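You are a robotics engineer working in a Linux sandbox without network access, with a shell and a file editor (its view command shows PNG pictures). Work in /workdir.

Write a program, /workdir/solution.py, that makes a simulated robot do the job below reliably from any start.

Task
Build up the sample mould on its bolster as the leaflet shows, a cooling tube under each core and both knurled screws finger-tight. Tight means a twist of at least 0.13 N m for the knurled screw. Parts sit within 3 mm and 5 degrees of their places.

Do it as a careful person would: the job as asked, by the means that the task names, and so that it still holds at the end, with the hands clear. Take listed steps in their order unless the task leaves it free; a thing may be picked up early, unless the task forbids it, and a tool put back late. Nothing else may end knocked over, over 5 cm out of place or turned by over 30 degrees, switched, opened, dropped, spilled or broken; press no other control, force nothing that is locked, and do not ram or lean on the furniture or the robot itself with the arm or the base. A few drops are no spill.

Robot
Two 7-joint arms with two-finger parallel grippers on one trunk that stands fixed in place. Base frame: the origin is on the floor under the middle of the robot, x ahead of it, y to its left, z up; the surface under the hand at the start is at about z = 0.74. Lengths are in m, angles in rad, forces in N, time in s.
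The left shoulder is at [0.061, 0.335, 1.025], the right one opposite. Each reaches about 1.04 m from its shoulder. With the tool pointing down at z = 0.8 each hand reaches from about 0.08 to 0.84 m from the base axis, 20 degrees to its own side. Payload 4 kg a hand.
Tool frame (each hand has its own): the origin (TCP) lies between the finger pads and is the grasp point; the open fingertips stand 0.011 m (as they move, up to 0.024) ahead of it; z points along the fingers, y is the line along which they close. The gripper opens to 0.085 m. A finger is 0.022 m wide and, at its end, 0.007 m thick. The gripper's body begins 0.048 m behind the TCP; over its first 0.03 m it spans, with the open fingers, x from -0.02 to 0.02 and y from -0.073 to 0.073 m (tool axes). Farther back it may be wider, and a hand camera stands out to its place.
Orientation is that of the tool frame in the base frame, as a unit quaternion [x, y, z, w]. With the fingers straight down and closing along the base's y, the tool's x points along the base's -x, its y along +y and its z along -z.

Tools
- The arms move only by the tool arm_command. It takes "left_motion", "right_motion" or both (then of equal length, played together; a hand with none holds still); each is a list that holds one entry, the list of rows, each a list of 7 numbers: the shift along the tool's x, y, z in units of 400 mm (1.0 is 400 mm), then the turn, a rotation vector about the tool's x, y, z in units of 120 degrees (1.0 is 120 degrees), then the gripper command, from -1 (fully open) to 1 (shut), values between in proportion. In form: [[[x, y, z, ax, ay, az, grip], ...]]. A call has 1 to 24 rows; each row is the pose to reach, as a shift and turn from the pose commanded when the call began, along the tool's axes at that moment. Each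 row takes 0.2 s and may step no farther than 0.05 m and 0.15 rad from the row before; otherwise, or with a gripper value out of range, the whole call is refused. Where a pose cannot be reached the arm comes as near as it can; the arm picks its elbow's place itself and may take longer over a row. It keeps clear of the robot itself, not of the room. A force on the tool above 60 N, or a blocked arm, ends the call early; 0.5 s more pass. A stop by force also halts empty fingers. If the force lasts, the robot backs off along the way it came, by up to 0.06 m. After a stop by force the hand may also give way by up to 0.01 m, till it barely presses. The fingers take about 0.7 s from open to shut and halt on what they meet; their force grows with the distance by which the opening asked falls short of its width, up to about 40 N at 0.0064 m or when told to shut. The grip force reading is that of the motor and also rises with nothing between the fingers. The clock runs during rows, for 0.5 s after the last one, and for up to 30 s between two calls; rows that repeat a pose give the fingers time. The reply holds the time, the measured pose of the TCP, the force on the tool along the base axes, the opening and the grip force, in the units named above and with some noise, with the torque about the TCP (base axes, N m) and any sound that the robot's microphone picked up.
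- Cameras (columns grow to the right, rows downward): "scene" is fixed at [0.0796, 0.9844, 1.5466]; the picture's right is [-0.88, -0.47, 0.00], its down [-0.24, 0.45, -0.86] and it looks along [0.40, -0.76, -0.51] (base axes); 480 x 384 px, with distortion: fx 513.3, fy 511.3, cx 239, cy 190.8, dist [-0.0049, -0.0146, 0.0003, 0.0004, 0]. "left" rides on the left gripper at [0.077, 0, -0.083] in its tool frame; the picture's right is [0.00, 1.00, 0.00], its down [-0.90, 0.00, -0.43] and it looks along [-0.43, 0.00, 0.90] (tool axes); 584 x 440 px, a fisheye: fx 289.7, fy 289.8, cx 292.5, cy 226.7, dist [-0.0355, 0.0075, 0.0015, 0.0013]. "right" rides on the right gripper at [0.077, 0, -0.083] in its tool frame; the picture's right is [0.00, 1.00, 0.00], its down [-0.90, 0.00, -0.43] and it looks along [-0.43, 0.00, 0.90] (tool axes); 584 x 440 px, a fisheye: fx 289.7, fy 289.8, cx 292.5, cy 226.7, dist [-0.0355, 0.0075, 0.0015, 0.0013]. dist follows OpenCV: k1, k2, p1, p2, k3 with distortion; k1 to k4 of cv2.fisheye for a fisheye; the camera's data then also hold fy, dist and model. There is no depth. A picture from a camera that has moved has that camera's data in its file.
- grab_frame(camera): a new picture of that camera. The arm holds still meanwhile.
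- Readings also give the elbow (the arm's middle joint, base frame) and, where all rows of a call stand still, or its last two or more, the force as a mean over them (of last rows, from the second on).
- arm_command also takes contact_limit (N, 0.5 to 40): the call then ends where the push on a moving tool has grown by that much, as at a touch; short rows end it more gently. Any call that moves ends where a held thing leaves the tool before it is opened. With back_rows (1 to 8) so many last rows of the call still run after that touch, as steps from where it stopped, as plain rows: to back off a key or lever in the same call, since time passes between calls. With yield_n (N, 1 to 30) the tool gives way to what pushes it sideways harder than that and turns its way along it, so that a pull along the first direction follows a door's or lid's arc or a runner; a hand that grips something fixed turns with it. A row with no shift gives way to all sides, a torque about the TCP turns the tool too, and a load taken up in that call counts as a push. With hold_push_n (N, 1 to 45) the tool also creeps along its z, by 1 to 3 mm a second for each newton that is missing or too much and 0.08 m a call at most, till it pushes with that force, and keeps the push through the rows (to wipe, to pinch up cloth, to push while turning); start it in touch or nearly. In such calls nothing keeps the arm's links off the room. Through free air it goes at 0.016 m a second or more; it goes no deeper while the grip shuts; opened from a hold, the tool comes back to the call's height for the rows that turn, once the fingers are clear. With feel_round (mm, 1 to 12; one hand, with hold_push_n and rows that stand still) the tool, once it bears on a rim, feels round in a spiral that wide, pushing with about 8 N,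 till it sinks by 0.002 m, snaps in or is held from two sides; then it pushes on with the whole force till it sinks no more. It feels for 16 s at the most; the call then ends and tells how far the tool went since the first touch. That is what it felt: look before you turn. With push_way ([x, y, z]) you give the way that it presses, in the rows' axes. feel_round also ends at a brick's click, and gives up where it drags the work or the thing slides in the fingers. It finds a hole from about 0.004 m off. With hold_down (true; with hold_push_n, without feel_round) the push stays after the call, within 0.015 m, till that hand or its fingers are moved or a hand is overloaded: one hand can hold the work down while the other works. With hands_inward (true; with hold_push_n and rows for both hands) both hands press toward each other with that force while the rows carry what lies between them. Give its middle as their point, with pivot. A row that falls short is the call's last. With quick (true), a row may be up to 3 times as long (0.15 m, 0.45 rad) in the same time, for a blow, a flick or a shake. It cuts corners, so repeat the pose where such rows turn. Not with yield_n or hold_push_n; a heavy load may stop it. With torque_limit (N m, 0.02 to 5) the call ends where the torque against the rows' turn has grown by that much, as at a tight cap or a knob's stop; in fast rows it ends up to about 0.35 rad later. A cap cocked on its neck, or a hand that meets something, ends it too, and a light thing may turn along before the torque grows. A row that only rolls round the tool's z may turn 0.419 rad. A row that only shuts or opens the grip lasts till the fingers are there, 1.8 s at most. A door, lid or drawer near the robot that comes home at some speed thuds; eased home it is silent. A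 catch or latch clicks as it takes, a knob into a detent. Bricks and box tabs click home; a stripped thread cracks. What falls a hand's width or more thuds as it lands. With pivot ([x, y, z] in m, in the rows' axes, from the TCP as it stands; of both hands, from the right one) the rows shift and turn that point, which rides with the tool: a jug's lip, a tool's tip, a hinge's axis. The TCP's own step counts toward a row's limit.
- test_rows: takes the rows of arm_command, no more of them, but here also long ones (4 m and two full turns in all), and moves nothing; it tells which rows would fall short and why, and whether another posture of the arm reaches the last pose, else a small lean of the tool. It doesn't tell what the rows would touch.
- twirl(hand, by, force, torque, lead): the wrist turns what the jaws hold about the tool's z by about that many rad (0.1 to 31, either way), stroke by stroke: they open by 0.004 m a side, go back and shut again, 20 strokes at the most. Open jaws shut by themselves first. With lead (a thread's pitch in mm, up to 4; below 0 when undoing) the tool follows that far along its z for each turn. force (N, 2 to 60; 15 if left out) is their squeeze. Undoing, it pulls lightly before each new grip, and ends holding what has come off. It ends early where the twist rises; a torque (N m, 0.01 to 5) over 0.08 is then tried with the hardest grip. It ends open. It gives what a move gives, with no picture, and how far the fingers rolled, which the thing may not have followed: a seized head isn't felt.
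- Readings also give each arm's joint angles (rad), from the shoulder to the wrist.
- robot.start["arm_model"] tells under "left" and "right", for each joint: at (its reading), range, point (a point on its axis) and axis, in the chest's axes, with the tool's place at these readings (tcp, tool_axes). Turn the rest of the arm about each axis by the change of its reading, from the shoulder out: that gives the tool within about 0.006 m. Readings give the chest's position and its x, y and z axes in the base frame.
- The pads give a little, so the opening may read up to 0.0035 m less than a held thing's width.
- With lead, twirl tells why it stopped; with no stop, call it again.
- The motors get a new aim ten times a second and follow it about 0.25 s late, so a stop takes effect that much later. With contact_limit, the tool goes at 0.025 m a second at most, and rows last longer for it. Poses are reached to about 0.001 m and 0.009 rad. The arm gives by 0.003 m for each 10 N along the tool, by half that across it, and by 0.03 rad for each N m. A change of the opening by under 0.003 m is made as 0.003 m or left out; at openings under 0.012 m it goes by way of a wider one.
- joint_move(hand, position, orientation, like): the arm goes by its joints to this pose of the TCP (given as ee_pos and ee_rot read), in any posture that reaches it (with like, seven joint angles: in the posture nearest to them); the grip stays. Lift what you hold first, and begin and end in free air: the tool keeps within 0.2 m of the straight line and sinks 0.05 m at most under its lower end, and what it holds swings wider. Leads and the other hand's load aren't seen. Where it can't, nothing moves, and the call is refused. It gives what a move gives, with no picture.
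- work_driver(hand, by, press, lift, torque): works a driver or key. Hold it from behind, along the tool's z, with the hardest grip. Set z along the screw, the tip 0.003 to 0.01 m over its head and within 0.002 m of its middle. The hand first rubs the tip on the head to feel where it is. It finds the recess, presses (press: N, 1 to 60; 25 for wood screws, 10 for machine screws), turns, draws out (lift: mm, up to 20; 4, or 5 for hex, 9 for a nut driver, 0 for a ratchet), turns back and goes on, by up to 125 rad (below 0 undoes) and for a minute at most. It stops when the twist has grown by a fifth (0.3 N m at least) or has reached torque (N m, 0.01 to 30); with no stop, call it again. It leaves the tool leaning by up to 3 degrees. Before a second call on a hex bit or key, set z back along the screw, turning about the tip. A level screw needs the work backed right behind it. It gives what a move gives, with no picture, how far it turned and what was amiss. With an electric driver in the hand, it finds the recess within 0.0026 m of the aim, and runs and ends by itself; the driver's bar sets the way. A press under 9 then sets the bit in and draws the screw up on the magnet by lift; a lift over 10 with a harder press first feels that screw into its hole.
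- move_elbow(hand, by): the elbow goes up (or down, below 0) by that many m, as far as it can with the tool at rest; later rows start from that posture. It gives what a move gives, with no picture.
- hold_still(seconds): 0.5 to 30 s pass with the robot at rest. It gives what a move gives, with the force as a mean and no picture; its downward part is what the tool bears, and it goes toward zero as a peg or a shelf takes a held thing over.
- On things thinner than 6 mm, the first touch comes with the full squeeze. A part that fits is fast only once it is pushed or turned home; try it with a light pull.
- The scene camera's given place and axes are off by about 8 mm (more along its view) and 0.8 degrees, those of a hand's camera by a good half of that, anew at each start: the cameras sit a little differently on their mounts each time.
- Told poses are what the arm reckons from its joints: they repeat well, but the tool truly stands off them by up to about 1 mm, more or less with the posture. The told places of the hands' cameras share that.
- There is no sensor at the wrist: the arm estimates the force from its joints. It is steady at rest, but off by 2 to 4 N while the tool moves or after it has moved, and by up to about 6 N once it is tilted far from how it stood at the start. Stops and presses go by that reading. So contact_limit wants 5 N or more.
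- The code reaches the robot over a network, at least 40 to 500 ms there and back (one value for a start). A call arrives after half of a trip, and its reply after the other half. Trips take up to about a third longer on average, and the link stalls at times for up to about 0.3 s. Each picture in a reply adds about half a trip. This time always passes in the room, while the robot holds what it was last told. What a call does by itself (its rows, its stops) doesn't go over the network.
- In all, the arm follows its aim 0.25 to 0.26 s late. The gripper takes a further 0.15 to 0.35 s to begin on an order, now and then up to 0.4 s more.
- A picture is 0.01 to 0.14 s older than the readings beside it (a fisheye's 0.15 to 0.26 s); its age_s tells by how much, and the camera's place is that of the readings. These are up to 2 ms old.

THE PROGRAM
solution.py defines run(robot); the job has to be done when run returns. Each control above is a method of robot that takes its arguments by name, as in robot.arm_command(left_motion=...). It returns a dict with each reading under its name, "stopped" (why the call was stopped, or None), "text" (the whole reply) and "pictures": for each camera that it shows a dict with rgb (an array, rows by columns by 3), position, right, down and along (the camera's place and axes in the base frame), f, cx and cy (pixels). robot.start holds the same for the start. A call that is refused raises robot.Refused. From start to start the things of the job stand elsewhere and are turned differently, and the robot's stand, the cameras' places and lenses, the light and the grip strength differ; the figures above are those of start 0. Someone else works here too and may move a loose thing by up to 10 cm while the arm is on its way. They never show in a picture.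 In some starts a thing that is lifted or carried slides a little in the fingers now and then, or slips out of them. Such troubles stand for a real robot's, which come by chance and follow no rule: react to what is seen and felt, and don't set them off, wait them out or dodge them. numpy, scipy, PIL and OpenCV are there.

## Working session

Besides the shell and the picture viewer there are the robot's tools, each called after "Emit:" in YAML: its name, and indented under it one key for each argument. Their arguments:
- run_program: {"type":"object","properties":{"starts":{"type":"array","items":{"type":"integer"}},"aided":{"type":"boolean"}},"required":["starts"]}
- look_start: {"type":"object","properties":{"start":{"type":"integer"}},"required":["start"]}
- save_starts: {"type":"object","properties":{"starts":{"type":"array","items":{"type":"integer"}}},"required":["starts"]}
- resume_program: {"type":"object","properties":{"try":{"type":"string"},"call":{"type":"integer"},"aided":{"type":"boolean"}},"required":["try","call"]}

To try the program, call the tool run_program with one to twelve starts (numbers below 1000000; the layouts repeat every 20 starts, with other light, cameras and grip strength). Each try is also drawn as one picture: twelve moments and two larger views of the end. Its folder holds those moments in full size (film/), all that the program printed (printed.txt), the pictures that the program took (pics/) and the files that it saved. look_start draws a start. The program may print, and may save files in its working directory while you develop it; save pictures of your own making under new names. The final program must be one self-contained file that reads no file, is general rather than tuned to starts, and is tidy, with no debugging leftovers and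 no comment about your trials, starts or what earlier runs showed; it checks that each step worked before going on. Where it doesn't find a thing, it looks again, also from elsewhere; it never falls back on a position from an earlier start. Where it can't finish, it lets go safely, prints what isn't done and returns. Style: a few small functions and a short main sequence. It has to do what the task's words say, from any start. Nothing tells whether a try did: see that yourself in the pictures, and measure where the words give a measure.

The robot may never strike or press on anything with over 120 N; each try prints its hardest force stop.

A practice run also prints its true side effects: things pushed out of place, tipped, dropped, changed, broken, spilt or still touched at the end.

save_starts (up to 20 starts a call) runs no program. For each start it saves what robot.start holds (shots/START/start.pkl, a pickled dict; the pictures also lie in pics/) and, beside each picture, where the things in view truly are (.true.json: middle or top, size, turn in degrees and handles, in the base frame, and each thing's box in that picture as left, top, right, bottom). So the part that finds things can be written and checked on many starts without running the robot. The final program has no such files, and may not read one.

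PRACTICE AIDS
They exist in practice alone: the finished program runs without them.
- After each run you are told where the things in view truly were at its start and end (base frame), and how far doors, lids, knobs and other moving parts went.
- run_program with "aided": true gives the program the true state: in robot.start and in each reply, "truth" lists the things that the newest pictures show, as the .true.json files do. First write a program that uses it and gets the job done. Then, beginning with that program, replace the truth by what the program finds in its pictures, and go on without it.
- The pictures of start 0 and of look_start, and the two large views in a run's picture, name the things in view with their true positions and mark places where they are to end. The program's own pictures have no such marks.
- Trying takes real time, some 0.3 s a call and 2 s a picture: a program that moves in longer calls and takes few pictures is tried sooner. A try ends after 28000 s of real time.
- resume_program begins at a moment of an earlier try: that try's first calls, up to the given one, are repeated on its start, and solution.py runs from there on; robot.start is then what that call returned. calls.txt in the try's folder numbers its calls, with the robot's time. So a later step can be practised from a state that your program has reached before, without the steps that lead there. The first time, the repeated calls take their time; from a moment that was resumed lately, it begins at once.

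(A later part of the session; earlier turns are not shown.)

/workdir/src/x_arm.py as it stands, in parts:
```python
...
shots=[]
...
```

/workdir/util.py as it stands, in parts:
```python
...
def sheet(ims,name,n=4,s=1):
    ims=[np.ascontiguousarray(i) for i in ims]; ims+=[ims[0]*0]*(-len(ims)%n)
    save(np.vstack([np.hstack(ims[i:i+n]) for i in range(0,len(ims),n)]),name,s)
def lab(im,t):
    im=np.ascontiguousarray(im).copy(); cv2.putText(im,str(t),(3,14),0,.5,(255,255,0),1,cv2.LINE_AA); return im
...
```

View /workdir/v/a.png

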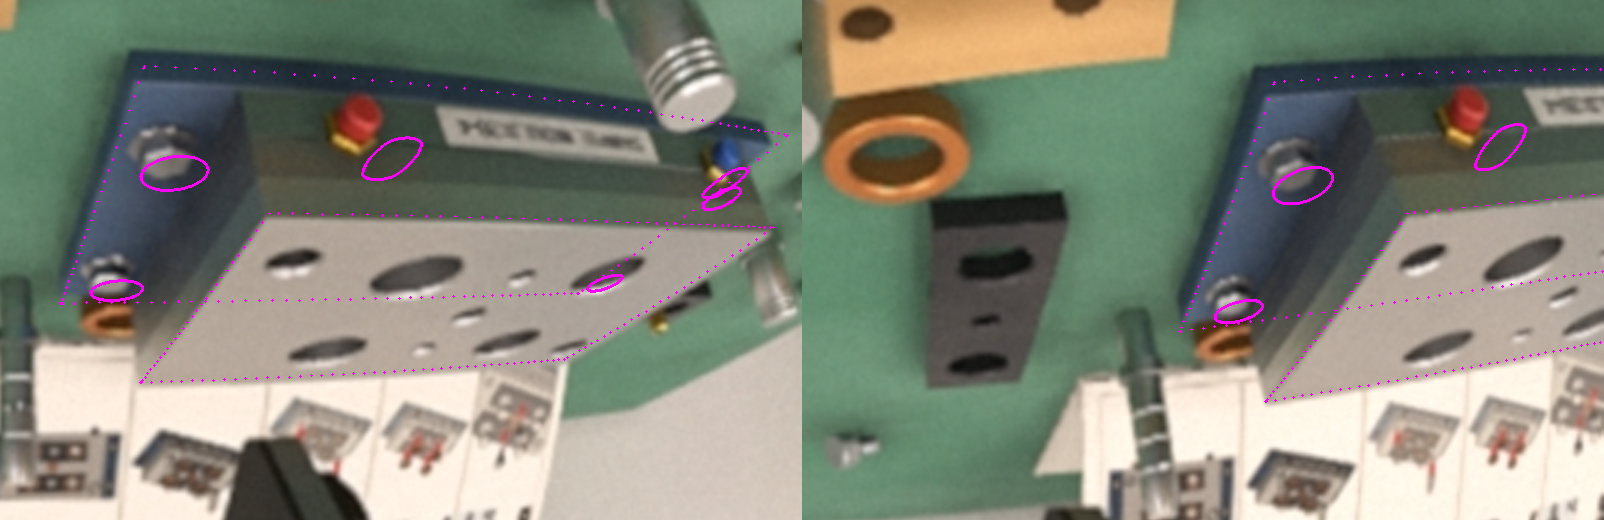

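```bash
cd /workdir && ls && ls src && cat src/p1_model.py
```

```text
ba0.pkl
ba1.py
ba2.py
ba3.py
base.py
cal.pkl
cam.py
cand.pkl
e1.py
e2.py
e3.py
e4.py
e5.py
e6.py
e7.py
k1.py
pics
prof.py
runs
shots
solution.py
src
start0
t1.py
t10.py
t11.py
t12.py
t2.py
t3.py
t4.py
t5.py
t6.py
t7.py
t8.py
t9.py
util.py
v
p1_model.py
p2_vision.py
x_arm.py
x_cal.py
x_det.py
x_view.py
"""Builds up the sample mould on its bolster, in the order of the leaflet.

The hand cameras are calibrated on the bolster and then survey the bench.  Each part is looked at
again from close by, gripped in a way that clears its neighbours, eased into its seat and checked.
Lengths are in metres and angles in radians; the tables of shapes are in millimetres.
"""
from dataclasses import dataclass
from itertools import product

import cv2
import numpy as np
from scipy import ndimage
from scipy.optimize import least_squares
from scipy.spatial.transform import Rotation

# ------------------------------------------------------------------ shapes

MM = 1e-3
UP = np.array([0., 0., 1.])
TABLE, PLATE, DECK = .74, .754, .792            # heights of bench, base plate and bolster top
BLOCK = np.array([.075, .115])                  # half size of the bolster
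BENCH = np.array([[-.225, -.6], [.4, .6]])      # where things may lie, from the bolster's middle
WARM, PALE, DARK = range(3)                     # colour classes
POCKETS = [(x, y) for x in (.0355, -.0355) for y in (.045, -.045)]
ROWS = [(.0355, 0.), (-.0355, 0.)]
KEEPER = np.array([.072, .022])                 # half size of a keeper bar
KEEPER_HOLES = [(-.045, .0135), (0., .0055), (.045, .0135)]


@dataclass
class Kind:
    title: str
    colour: int
    profile: list       # (radius, height) from the foot up
    bore: float         # radius of the hole in its top
    width: float        # across the place where it is gripped
    tips: float         # height of the fingertips on it when it is upright
    rests: list         # slopes of its axis (degrees) when it lies on its side
    seats: list         # places on the bolster
    rim: float          # height over the bolster top at which its foot first meets a rim
    home: float         # height of its foot over the bolster top when it is seated

    def __post_init__(self):
        for name in ('profile', 'bore', 'width', 'tips', 'rim', 'home'):
            setattr(self, name, np.array(getattr(self, name)) * MM)
        self.radius, self.height = self.profile.max(0)

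    def radius_at(self, height):
        return np.interp(height, self.profile[:, 1], self.profile[:, 0], left=0, right=0)


def pillar(title, r, seat):
    profile = [(r, 0), (r, 24), (r + 3, 24), (r + 3, 27), (r, 27), (r, 80), (r - 2, 88)]
    return Kind(title, PALE, profile, 0, 2 * r, 50, [-3], [seat], 0, -24)


KINDS = {
    'tube': Kind('cooling tube', WARM, [(5, 0), (5, 14), (6.5, 14), (6.5, 16), (5, 17.5), (5, 49), (4, 50)],
                 3, 10, 29, [-2.5], POCKETS, -10, -24),
    'puller': Kind('sprue puller', WARM, [(7, 0), (7, 24), (9, 24), (9, 47), (8, 48)],
                   2.7, 18, 29, [0], [(0., 0.)], 0, -24),
    'core': Kind('core', PALE, [(16, 0), (16, 10), (12.7, 10), (12.7, 49), (11, 51)],
                 0, 25.5, 21, [-5], POCKETS, 26, -10),
    'keeper': Kind('keeper bar', DARK, [(22, 0), (22, 12)], 0, 44, 1.5, [], ROWS, 41, 0),
    'screw': Kind('knurled screw', PALE, [(4, 0), (5, 1), (5, 19), (10, 19), (10, 30), (9, 31)],
                  0, 20, 22, [0, 17], ROWS, 12, 0),
    'ring': Kind('stripper ring', WARM, [(20, 0), (20, 12)], 13.5, 40, 1.5, [], POCKETS, 41, 12),
    'thick': pillar('thick guide pillar', 10, (.0475, .095)),
    'thin': pillar('thin guide pillar', 8, (-.0475, -.095)),
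}


def ramp(x, zero, one):
    return np.clip((x - zero) / (one - zero), 0, 1)


def rot_y(a):
    c, s = np.cos(a), np.sin(a)
    return np.array([[c, 0, s], [0, 1, 0], [-s, 0, c]])


def rot_z(a):
    c, s = np.cos(a), np.sin(a)
    return np.array([[c, -s, 0], [s, c, 0], [0, 0, 1]])


def bearing(v):
    return np.arctan2(v[1], v[0])


def placed(pose, xy, z):
    """Points given in the flat frame pose = (x, y, yaw), at height z, in the base frame."""
    xy = np.asarray(xy, float) @ rot_z(pose[2])[:2, :2].T + pose[:2]
    return np.concatenate([xy, np.full(xy.shape[:-1] + (1,), z)], -1)


def box_distance(x, y, half_x, half_y):
    a, b = abs(x) - half_x, abs(y) - half_y
    return np.hypot(np.maximum(a, 0), np.maximum(b, 0)) + np.minimum(np.maximum(a, b), 0)


@dataclass
class Pose:
    p: np.ndarray
    R: np.ndarray

    def __matmul__(self, other):
        return Pose(self.p + self.R @ other.p, self.R @ other.R)

    def inverse(self):
        return Pose(-self.R.T @ self.p, self.R.T)

    def apply(self, points):
        return points @ self.R.T + self.p

    def raised(self, dz):
        return Pose(self.p + dz * UP, self.R)


@dataclass(eq=False)
class Part:
    """The pose's origin is the middle of the foot, its z the axis, its x along a keeper bar."""
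    name: str
    pose: Pose

    @property
    def kind(self):
        return KINDS[self.name]

    @property
    def axis(self):
        return self.pose.R[:, 2]

    @property
    def lying(self):
        return self.axis[2] < .9

    @property
    def middle(self):
        return self.at(self.kind.height / 2)

    def at(self, height):
        return self.pose.p + height * self.axis

    def solids(self):
        """Rounded boxes that stand on the floor: x, y, yaw, half x, half y, rounding, top."""
        if self.name == 'keeper':
            return [(*self.pose.p[:2], bearing(self.pose.R[:, 0]), *KEEPER, 0, self.at(self.kind.height)[2])]
        out = []
        for (r0, h0), (r1, h1) in zip(self.kind.profile, self.kind.profile[1:]):
            r, middle = max(r0, r1), self.at((h0 + h1) / 2)
            if h1 - h0 > 1.5 * MM and self.lying:
                out.append((*middle[:2], bearing(self.axis), (h1 - h0) / 2, r, 0, middle[2] + r))
            elif h1 - h0 > 1.5 * MM:
                out.append((*middle[:2], 0, 0, 0, r, self.at(h1 + MM)[2]))
        return out


def standing(name, xy, yaw=0., floor=TABLE):
    return Part(name, Pose(np.array([*xy[:2], floor]), rot_z(yaw)))


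def lying(name, xy, yaw, slope=0., floor=TABLE):
    """A part on its side with its middle over xy and its top end toward yaw."""
    kind = KINDS[name]
    r, h = kind.profile.T
    R = rot_z(yaw) @ rot_y(np.pi / 2 - slope)
    z = floor + np.max(r * np.cos(slope) - (h - kind.height / 2) * np.sin(slope))
    return Part(name, Pose(np.array([*xy[:2], z]) - R[:, 2] * kind.height / 2, R))


def bolster_solids(pose):
    boxes = [((0, 0), *BLOCK, 0, DECK), ((0, 0), .083, .145, 0, PLATE)]
    boxes += [((x, y), 0, 0, .01, PLATE + .01) for x in (.045, -.045) for y in (.129, -.129)]
    boxes += [((-.082, y), .004, 0, .007, .779) for y in (.078, -.078)]
    return [(*placed(pose, xy, 0)[:2], pose[2], *size) for xy, *size in boxes]


def leaflet_solids(pose):
    """The leaning leaflet as a flight of steps; pose is the middle of its lower edge."""
    return [(*placed(pose, (.11 + x / 2, 0), 0)[:2], pose[2], .11 - x / 2, .212, 0, TABLE + 2 * x + .02)
            for x in np.arange(0, .135, .01)]


def distances(points, solids, upward=1.):
    """Signed distance of each point to the nearest solid; height counts 'upward' times."""
    x, y, yaw, half_x, half_y, rounding, top = np.array(solids).T[..., None]
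    dx, dy, c, s = points[:, 0] - x, points[:, 1] - y, np.cos(yaw), np.sin(yaw)
    side = box_distance(c * dx + s * dy, c * dy - s * dx, half_x, half_y) - rounding
    return box_distance(side + 1, (points[:, 2] - top) * upward + 1, 1, 1).min(0)
```

```bash
cd /workdir && cat src/p2_vision.py
```

```text
# ------------------------------------------------------------------ seeing

CELL = .0015        # grid of the maps of the bench


def sample(image, uv):
    flat = np.float32(uv).reshape(-1, uv.shape[-2], 2)
    return cv2.remap(image, flat, None, cv2.INTER_LINEAR).reshape(uv.shape[:-1] + image.shape[2:])


def grid(low, high, step, z):
    x, y = np.meshgrid(np.arange(low[0], high[0], step), np.arange(low[1], high[1], step), indexing='ij')
    return np.stack([x, y, np.full_like(x, z)], -1)


class View:
    """A picture of a hand camera; mount corrects its told pose (shift and turn, camera axes)."""

    def __init__(self, picture, mount=np.zeros(6), fingers_open=True):
        self.rgb = np.float32(picture['rgb'])
        axes = np.array([picture['right'], picture['down'], picture['along']]).T
        self.told = Pose(np.array(picture['position']), Rotation.from_matrix(axes).as_matrix())
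        self.focal = np.array([picture['f'], picture['fy']])
        self.centre = np.array([picture['cx'], picture['cy']])
        self.dist = picture['dist']
        self.remount(mount)
        v, u = np.indices(self.rgb.shape[:2]) - self.centre[::-1, None, None]
        between_fingers = fingers_open & (abs(u) < 80) & (v < 175)
        self.clear = np.float32(((v < 40) | between_fingers) & (np.hypot(u, v) < 292))

    def remount(self, mount):
        self.pose = self.told @ Pose(mount[:3], Rotation.from_rotvec(mount[3:6]).as_matrix())
        return self

    def project(self, points):
        q = (points - self.pose.p) @ self.pose.R
        r = np.hypot(q[..., 0], q[..., 1]) + 1e-12
        angle = np.arctan2(r, q[..., 2])
        bent = angle * np.polyval([*self.dist[::-1], 1], angle * angle)
        return q[..., :2] * (bent / r)[..., None] * self.focal + self.centre

    def normals(self, points, tangents):
        """Unit vectors in the picture across the edges that run along the tangents."""
        t = self.project(points + MM * tangents) - self.project(points)
        return t[:, ::-1] * [1, -1] / (np.linalg.norm(t, axis=1, keepdims=True) + 1e-9)

    def cover(self, corners):
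        """Mask of the convex body with these corners."""
        share = np.linspace(0, 1, 12)[:, None, None, None]
        points = (corners[:, None] * share + corners * (1 - share)).reshape(-1, 3)
        points = points[(points - self.pose.p) @ self.pose.R[:, 2] > .01]
        mask = np.zeros(self.clear.shape, np.uint8)
        if len(points) > 2:
            cv2.fillConvexPoly(mask, cv2.convexHull(np.int32(self.project(points))), 1)
        return cv2.dilate(mask, np.ones((3, 3)))

    def classify(self, bolster, leaflet=None):
        """Colour classes, judged against the green of the bench, and where they can be told."""
        log = np.log(cv2.GaussianBlur(self.rgb, (0, 0), .6) + 8)
        tint = np.dstack([log[..., 0] - log[..., 1], log[..., 2] - log[..., 1], log[..., 1]])
        bench = grid(*(BENCH * .95 + bolster[:2]), .005, TABLE)
        uv = self.project(bench)
        seen = sample(tint, uv)[(sample(self.clear, uv) > .99) & (np.linalg.norm(bench - self.pose.p, axis=-1) < .5)]
        green = seen[seen[:, 0] < -.14]
        red, blue, light = np.moveaxis(tint - (np.median(green, 0) if len(green) else [-.3, -.11, 5]), -1, 0)
        grey = ramp(red, .1, .22) * ramp(blue, -.04, .04) * ramp(blue, .34, .26)
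        warm = ramp(red, .04, .16) * ramp(blue, -.04, -.16)
        self.classes = np.float32(np.dstack([warm, grey * ramp(light, -.3, -.05), grey * ramp(light, -.1, -.25)]))
        corners = BLOCK * list(product((1, -1), repeat=2))
        bare = 1 - self.cover(np.vstack([placed(bolster, corners, z) for z in (PLATE, DECK)]))
        self.telling = np.float32(self.clear * np.maximum(bare, warm))
        if leaflet is not None:
            ends = [placed(leaflet, [(x, .212), (x, -.212)], z) for x, z in ((0, TABLE), (.14, 1.01), (.2, TABLE))]
            self.telling *= 1 - self.cover(np.vstack(ends))
        return self


def spot_bolster(views):
    """Rough pose of the bolster from its pattern of holes, and how well that fits (0 to 1)."""
    holes = [(*KINDS[name].seats[0], KINDS[name].profile[0, 0], 1) for name in ('puller', 'thick', 'thin')]
    holes += [(*xy, .0055, 1) for xy in ROWS] + [(*xy, .0165, .5) for xy in POCKETS]
    area, patch = grid((.15, -.55), (1., .55), .003, DECK), grid((-.069, -.108), (.07, .109), .003, 0)
    best = 0., None
    for view in views:
        image = sample(np.log(view.rgb[..., ::2].mean(-1) + 10), view.project(area))
        for yaw in np.radians(np.arange(-30, 31, 3)):
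            u, v, _ = np.moveaxis(patch @ rot_z(yaw), -1, 0)
            pattern = -sum(depth * ramp(np.hypot(u - x, v - y), r + .002, r - .002) for x, y, r, depth in holes)
            score = cv2.matchTemplate(image, np.float32(pattern), cv2.TM_CCOEFF_NORMED)
            at = np.unravel_index(score.argmax(), score.shape)
            if score[at] > best[0]:
                best = score[at], np.r_[(area[at] - patch[0, 0])[:2], yaw]
    return best


def trace_outline(view, bolster, reach):
    """Points of the bolster's upper edge, where they show within reach pixels, and their normals."""
    corners = BLOCK * [(1, 1), (-1, 1), (-1, -1), (1, -1)]
    sides = np.roll(corners, -1, 0) - corners
    xy = (corners[:, None] + np.linspace(.05, .95, 24)[:, None] * sides[:, None]).reshape(-1, 2)
    points = placed(bolster, xy, DECK)
    normals = -view.normals(points, placed([0, 0, bolster[2]], np.repeat(sides, 24, 0), 0))
    steps = np.arange(-reach - 2, reach + 2.1, .25)
    lines = view.project(points)[:, None] + steps[:, None] * normals[:, None]
    fall = -4 * ndimage.gaussian_filter1d(sample(view.rgb[..., ::2].min(-1), lines), 3, order=1)
    peak = fall[:, 8:-8].argmax(1) + 8
    a, b, c = (fall[np.arange(len(xy)), peak + k] for k in (-2, 0, 2))
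    offset = steps[peak] + .25 * np.clip((a - c) / (a - 2 * b + c - 1e-6), -2, 2)
    good = (b > 6) & (sample(view.clear, lines).min(1) > .99)
    return xy[good], (view.project(points) + offset[:, None] * normals)[good], normals[good]


def calibrate(views, bolster):
    """A camera's mount error and the bolster's pose from views of it, with the misfit in pixels."""
    def misfit(x):
        errors = [np.sum((view.remount(x).project(placed(x[6:9], xy, DECK)) - uv) * normals, 1) + bloom
                  for view, (xy, uv, normals), bloom in zip(views, traces, x[9:])]
        return np.concatenate(errors + [x[:3] / .01, x[3:6] / .03, x[9:] * 2])

    x = np.r_[np.zeros(6), bolster, np.zeros(len(views))]
    for reach in (14, 6, 3, 2):
        traces = [trace_outline(view.remount(x), x[6:9], reach) for view in views]
        x = least_squares(misfit, x, loss='cauchy', f_scale=reach / 6, x_scale='jac').x
    return x[:6], x[6:9], np.median(abs(misfit(x)))


def level_map(views, low, high, z):
    """What the views agree to see at height z: the grid, and one map for each colour class."""
    points = grid(low, high, CELL, z)
    total, weight = np.zeros(points.shape, np.float32), np.zeros(points.shape[:2], np.float32)
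    for view in views:
        off = np.hypot(*np.moveaxis(points - view.pose.p, -1, 0)[:2]) / (1.3 * (view.pose.p[2] - z))
        for window in ndimage.find_objects(np.uint8(off < 1)):
            uv = view.project(points[window])
            share = np.float32(sample(view.telling, uv) * ramp(off[window], 1, .5))
            total[window] += sample(view.classes, uv) * share[..., None]
            weight[window] += share
    return points, cv2.split(total / (weight[..., None] + .05))


def match_shape(points, image, shape, size, yaws, least):
    """Places (score, x, y, yaw) where the map is full inside a shape and empty just around it."""
    half = int(size / CELL) + 6
    cells = (np.moveaxis(np.indices((2 * half + 1,) * 2), 0, -1) - half) * CELL
    best, turn = np.full(image.shape, -1, np.float32), np.zeros(image.shape)
    for yaw in np.radians(yaws):
        d = shape(*np.moveaxis(cells @ rot_z(yaw)[:2, :2], -1, 0))
        inner, outer = ramp(d, 0, -CELL), ramp(d, 0, CELL) * ramp(d, .005 + CELL, .005)
        kernel = np.float32(inner / inner.sum() - outer / outer.sum())
        score = cv2.filter2D(image, -1, kernel, borderType=cv2.BORDER_CONSTANT)
        turn[score > best] = yaw
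        best = np.maximum(best, score)
    peaks = (best > least) & (best == cv2.dilate(best, np.ones((9, 9))))
    return sorted(zip(best[peaks], *points[peaks].T[:2], turn[peaks]), reverse=True)


def spot_leaflet(views, bolster):
    """Pose of the middle of the leaflet's lower edge, or None."""
    points, maps = level_map(views, bolster[:2] + (.05, -.45), bolster[:2] + (.42, .45), TABLE)
    found = match_shape(points, maps[PALE], lambda x, y: np.where(x > .01, 1, box_distance(x - .1, y, .11, .21)),
                        .215, range(-30, 31, 2), .5)
    return np.r_[placed(found[0][1:], (-.01, 0), 0)[:2], found[0][3]] if found else None


def spot_racks(views, low, high):
    """Solids of the wooden racks: the warm patches that are broader than any part."""
    points, maps = level_map(views, low, high, TABLE + .02)
    disc = cv2.getStructuringElement(cv2.MORPH_ELLIPSE, (19, 19))
    wood = cv2.morphologyEx(np.uint8(ndimage.binary_fill_holes(maps[WARM] > .5)), cv2.MORPH_OPEN, disc)
    racks = []
    for outline in cv2.findContours(wood, cv2.RETR_EXTERNAL, cv2.CHAIN_APPROX_NONE)[0]:
        centre, size, angle = cv2.minAreaRect(outline[:, 0, ::-1].copy())
        half = (np.array(size) + 1) * CELL / 2
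        if half.max() > .06:
            racks.append((*(points[0, 0, :2] + np.array(centre) * CELL), np.radians(angle), *half, 0, TABLE + .021))
    return racks


def plan_shape(name, on_side):
    """Signed distance to the outline of a part as it shows from above."""
    kind = KINDS[name]
    if name == 'keeper':
        return lambda x, y: np.max([box_distance(x, y, *KEEPER)] + [r - np.hypot(x - c, y) for c, r in KEEPER_HOLES], 0)
    if on_side:
        shown = .8 if kind.colour == PALE else 1        # the flanks of bright steel mirror the bench
        return lambda x, y: np.maximum(abs(y) - shown * kind.radius_at(x + kind.height / 2), abs(x) - kind.height / 2)
    outer, inner = kind.radius_at(kind.height - MM), kind.bore if name == 'ring' else -1
    return lambda x, y: np.maximum(np.hypot(x, y) - outer, inner - np.hypot(x, y))


def spot_parts(views, low, high, names):
    """Guesses (score, part), best first, at upright and lying parts of these kinds."""
    levels = {z: level_map(views, low, high, TABLE + z) for z in (.01, .024, .05, .088)}
    guesses = []
    for name in names:
        kind = KINDS[name]
        ways = [(False, TABLE, kind.height, range(0, 180, 4) if name == 'keeper' else [0])]
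        ways += [(True, TABLE, kind.radius, range(0, 360, 12))] * bool(kind.rests)
        ways += [(True, PLATE, kind.radius, range(0, 360, 12))] * (name == 'screw')
        for on_side, floor, height, yaws in ways:
            points, maps = levels[min(levels, key=lambda z: abs(TABLE + z - floor - height))]
            size = .076 if name == 'keeper' else max(kind.radius, kind.height / 2 * on_side)
            for score, *xy, yaw in match_shape(points, maps[kind.colour], plan_shape(name, on_side), size, yaws, .3):
                guesses.append((score, lying(name, xy, yaw, floor=floor) if on_side else standing(name, xy, yaw)))
    return sorted(guesses, key=lambda guess: -guess[0])
```

```bash
cd /workdir && cat src/x_arm.py && cat util.py && cat t10.py t11.py && cat src/e6.py 2>/dev/null || cat e6.py
```

```text
import numpy as np, cv2, pickle, time
from scipy.spatial.transform import Rotation as Rot
def rot_z(a):
    c,s=np.cos(a),np.sin(a); return np.array([[c,-s,0],[s,c,0],[0,0,1.]])
def rot_y(a):
    c,s=np.cos(a),np.sin(a); return np.array([[c,0,s],[0,1.,0],[-s,0,c]])
def frame(heading,tilt=0.):
    return rot_z(heading)@rot_y(-tilt)@np.diag([1.,-1,-1])
UPPER,FORE,HAND=.4208,.3143,.3095
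LIMIT=np.array([3.05,2.19,3.05,2.53,3.05,2.04,3.05])
LENS=np.array([.077,0,-.083])
class Arm:
    def __init__(s,robot,side):
        s.robot,s.side=robot,side; s.sign=1 if side=='left' else -1
        s.shoulder=np.array([.06,.33*s.sign,1.025]); s.signs=np.array([-s.sign,1,s.sign,1,s.sign,1,s.sign]); s.grip=-1.
        if robot: s.read(robot.start)
    def read(s,r):
        g=lambda k:np.array(r[s.side+'_'+k])
        s.reply=r; s.p=g('ee_pos'); s.R=Rot.from_quat(g('ee_rot')).as_matrix(); s.q=g('joint angles'); s.width=float(g('grip_width')); s.force=g('force')
        return r['stopped']
    def azimuth(s,p): return np.arctan2(p[1]-s.shoulder[1],p[0]-s.shoulder[0])
    def posture(s,p,R):
        w=p-HAND*R[:,2]-s.shoulder; d=np.linalg.norm(w)
        if not .25<d<.728: return None,-1.
        bend=np.arccos((d*d-UPPER**2-FORE**2)/(2*UPPER*FORE))
        lean=np.arccos(w[2]/d)-np.arccos((UPPER**2+d*d-FORE**2)/(2*UPPER*d)); az=np.arctan2(w[1],w[0])
        M=(rot_z(az)@rot_y(lean+bend)).T@R@rot_z(np.pi)
        best=None,-1.
        for flip in (1,-1):
            b=flip*np.arccos(np.clip(M[2,2],-1,1)); a=np.arctan2(flip*M[1,2],flip*M[0,2]) if abs(b)>1e-3 else 0.
            N=(rot_z(a)@rot_y(b)).T@M
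            q=np.array([az,lean,0,bend,a,b,np.arctan2(N[1,0],N[0,0])])*s.signs
            margin=(LIMIT-abs(q))[[0,1,4,5,6]].min()
            if margin>best[1]: best=q,margin
        return best
    def forward(s,q):
        a=q*s.signs; R=rot_z(a[0])@rot_y(a[1]); p=s.shoulder+UPPER*R[:,2]
        R=R@rot_z(a[2])@rot_y(a[3]); p=p+FORE*R[:,2]
        R=R@rot_z(a[4])@rot_y(a[5])@rot_z(a[6]+np.pi)
        return p+HAND*R[:,2],R
    def jump(s,p,R):
        q,_=s.posture(p,R); s.like=q
        return s.read(s.robot.joint_move(hand=s.side,position=list(map(float,p)),orientation=list(map(float,Rot.from_matrix(R).as_quat())),like=list(map(float,q))))
    def line(s,p=None,R=None,width=None,step=.045,rest=0,**kw):
        if width is not None: s.grip=float(1-2*width/.085)
        d=np.zeros(3) if p is None else s.R.T@(p-s.p); v=np.zeros(3) if R is None else Rot.from_matrix(s.R.T@R).as_rotvec()
        n=max(1,int(np.ceil(max(np.linalg.norm(d)/step,np.linalg.norm(v)/.14))))
        rows=[[*map(float,np.r_[d/.4,v/np.radians(120)]*min(k,n)/n),s.grip] for k in range(1,n+rest+1)]
        return s.read(s.robot.arm_command(**{s.side+'_motion':[rows]},**kw))
    def picture(s):
        return s.robot.grab_frame(camera=s.side)
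    def park(s):
        az=1.2*s.sign
        s.jump(s.shoulder+[.36*np.cos(az),.36*np.sin(az),.08],frame(az+.0))
shots=[]
def snap(a,tag):
    r=a.picture()
    shots.append(dict(tag=tag,hand=a.side,pic=r['pictures'][a.side],p=a.p,R=a.R,q=a.q,w=a.width,truth=r.get('truth'),t=a.reply['t']))
def dump(): pickle.dump(shots,open('shots.pkl','wb'))
import pickle, json, numpy as np, cv2
from PIL import Image
def start(n): return pickle.load(open(f'/workdir/shots/{n}/start.pkl','rb'))
def truth(n):
    out={}
    for c in ('scene','left','right'):
        for t in json.load(open(f'/workdir/shots/{n}/pics/000_{c}.true.json'))['things']:
            out[(t['name'],tuple(t['centre']))]=t
    return list(out.values())
def save(img,name,s=1,interp=cv2.INTER_CUBIC):
    if s!=1: img=cv2.resize(img,None,fx=s,fy=s,interpolation=interp)
    Image.fromarray(img).save('/workdir/v/'+name+'.png')
def sheet(ims,name,n=4,s=1):
    ims=[np.ascontiguousarray(i) for i in ims]; ims+=[ims[0]*0]*(-len(ims)%n)
    save(np.vstack([np.hstack(ims[i:i+n]) for i in range(0,len(ims),n)]),name,s)
def lab(im,t):
    im=np.ascontiguousarray(im).copy(); cv2.putText(im,str(t),(3,14),0,.5,(255,255,0),1,cv2.LINE_AA); return im
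import glob
def survey(n):
    return pickle.load(open(glob.glob(f'/workdir/runs/00[78]_start{n}/shots.pkl')[0],'rb'))
def all_truth(n):
    out={}
    for t in truth(n): out[(t['name'],tuple(t['centre']))]=t
    for s in survey(n):
        for t in s['truth']: out[(t['name'],tuple(t['centre']))]=t
    return list(out.values())
import time
for f in ('p1_model','p2_vision'): exec(open(f'src/{f}.py').read())
from util import *
from collections import defaultdict
import sys
cal=pickle.load(open('cal.pkl','rb')); out={}
for n in range(20):
    S=survey(n); b=cal[n,'left'][6:9]; t=time.time()
    V=[View(s['pic'],cal[n,s['hand']][:6]).classify(b) for s in S if s['tag']=='survey']
    lf=spot_leaflet(V,b)
    for v in V: v.classify(b,lf)
    lo,hi=BENCH+b[:2]+[[-.03,-.02],[0,.02]]
    racks=spot_racks(V,lo,hi); g=spot_parts(V,lo,hi,KINDS)
    out[n]=b,lf,racks,[(s,p.name,p.pose.p,p.pose.R) for s,p in g]
    print(n,(lf-b).round(3),[((np.array(r[:2])-b[:2]).round(3).tolist(),np.round(r[2:5],3).tolist()) for r in racks],round(time.time()-t,1))
pickle.dump(out,open('cand.pkl','wb'))
x=calibrate([View(s['pic']) for s in S if s['hand']=='left'][2:],S[0]['b']); print(x,cal[19,'left'][:9])
for f in ('p1_model','p2_vision'): exec(open(f'src/{f}.py').read())
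from util import *
from collections import defaultdict
C=pickle.load(open('cand.pkl','rb'))
NM={'brass cooling tube':'tube','mould core':'core','bronze stripper ring':'ring','keeper bar':'keeper','copper sprue puller':'puller','thick guide pillar':'thick','thin guide pillar':'thin','knurled screw':'screw'}
acc=defaultdict(list); rej=defaultdict(list); err=defaultdict(list)
for n,(b,lf,racks,G) in C.items():
    fixed=bolster_solids(b)+leaflet_solids(lf)+racks; got=[]; T=all_truth(n)
    for s,name,p,R in G:
        P=Part(name,Pose(p,R)); m=P.middle; rel=m[:2]-b[:2]
        if (rel<BENCH[0]).any() or (rel>BENCH[1]).any(): continue
        if distances(m[None],fixed)[0]<.002: continue
        if any(distances(np.r_[m[:2],.741][None],q.solids())[0]<.006 for q in got): continue
        if sum(q.name==name for q in got)>=len(P.kind.seats): rej[name,P.lying].append((round(float(s),2),n)); continue
        got.append(P); acc[name,P.lying].append((round(float(s),2),n))
        ts=[np.array(t['centre']) for t in T if NM[t['name']]==name]
        if len(ts)==len(P.kind.seats) or (ts and min(np.linalg.norm(t-m) for t in ts)<.02):
            e=min(np.linalg.norm(t-m) for t in ts); err[name].append(e*1e3)
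            if e>.004: print('BAD',n,name,P.lying,round(s,2),rel.round(3),round(e,3))
    if len(got)<19: print(n,'missing',[k for k in KINDS if sum(q.name==k for q in got)<len(KINDS[k].seats)])
for k in sorted(set(acc)|set(rej)): print(k,len(acc[k]),'lowest',sorted(acc[k])[:4],'rejected',sorted(rej[k])[::-1][:3])
print({k:np.percentile(v,[50,100]).round(1) for k,v in err.items()})
def run(robot):
    L,R=Arm(robot,'left'),Arm(robot,'right')
    sc,b=rough_bolster([View(robot.start['pictures'][c]) for c in ('left','right')])
    R.park()
    for a in (L,R):
        ys=np.array([.42,.25,.08])*a.sign
        for i,x in enumerate((-.13,.02,.17)):
            for y in (ys if i%2==0 else ys[::-1]):
                c=np.array([b[0]+x,b[1]+y,1.115])
                for tilt in (5,15,25,35):
                    Rm=frame(a.azimuth(c),np.radians(tilt)); p=c-Rm@LENS
                    if a.posture(p,Rm)[1]>.1: break
                try: a.jump(p,Rm)
                except Exception as e: print('ref',x,y,repr(e)[:200]); continue
                snap(a,'survey')
        p=np.array([b[0],b[1],.92]); d=p-a.shoulder; r=np.hypot(*d[:2])
        p[:2]-=d[:2]/r*max(0,r-.68)
        a.jump(p+[0,0,.1]-.05*d/r,frame(a.azimuth(p)))
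        for h in (-2.1,-.7,.7,2.1):
            a.jump(p,frame(a.azimuth(p)+h)); a.read(robot.hold_still(seconds=.5)); snap(a,'spin')
        a.park()
    shots[0]['b']=b
    dump()
```

```bash
cd /workdir && python -c "
from util import *
S=pickle.load(open('runs/003_start0/shots.pkl','rb'))
sheet([lab(S[i]['pic']['rgb'],i) for i in (20,21,22,23,24,25,26,3,30)],'close',3,0.8)
for i in (20,21,22,23,24,25,26,3,30): print(i,S[i]['p'],S[i]['R'][:,2].round(2))
"
```

```text
20 [ 0.673  -0.4822  0.7971] [ 0.45 -0.46 -0.76]
21 [ 0.8173 -0.4486  0.7867] [ 0.63 -0.13 -0.77]
22 [ 0.7628 -0.2857  0.8462] [ 0.64  0.   -0.77]
23 [ 0.4687 -0.3881  0.8779] [ 0.62 -0.19 -0.77]
24 [ 0.4748 -0.3181  0.8772] [ 0.64 -0.   -0.77]
25 [0.748  0.3375 0.8065] [ 0.62  0.2  -0.76]
26 [0.6086 0.2114 0.816 ] [ 0.57  0.31 -0.76]
3 [ 0.6463 -0.1213  0.8733] [-0.   -0.01 -1.  ]
30 [ 0.6043 -0.0559  0.8703] [ 0.  0. -1.]
```

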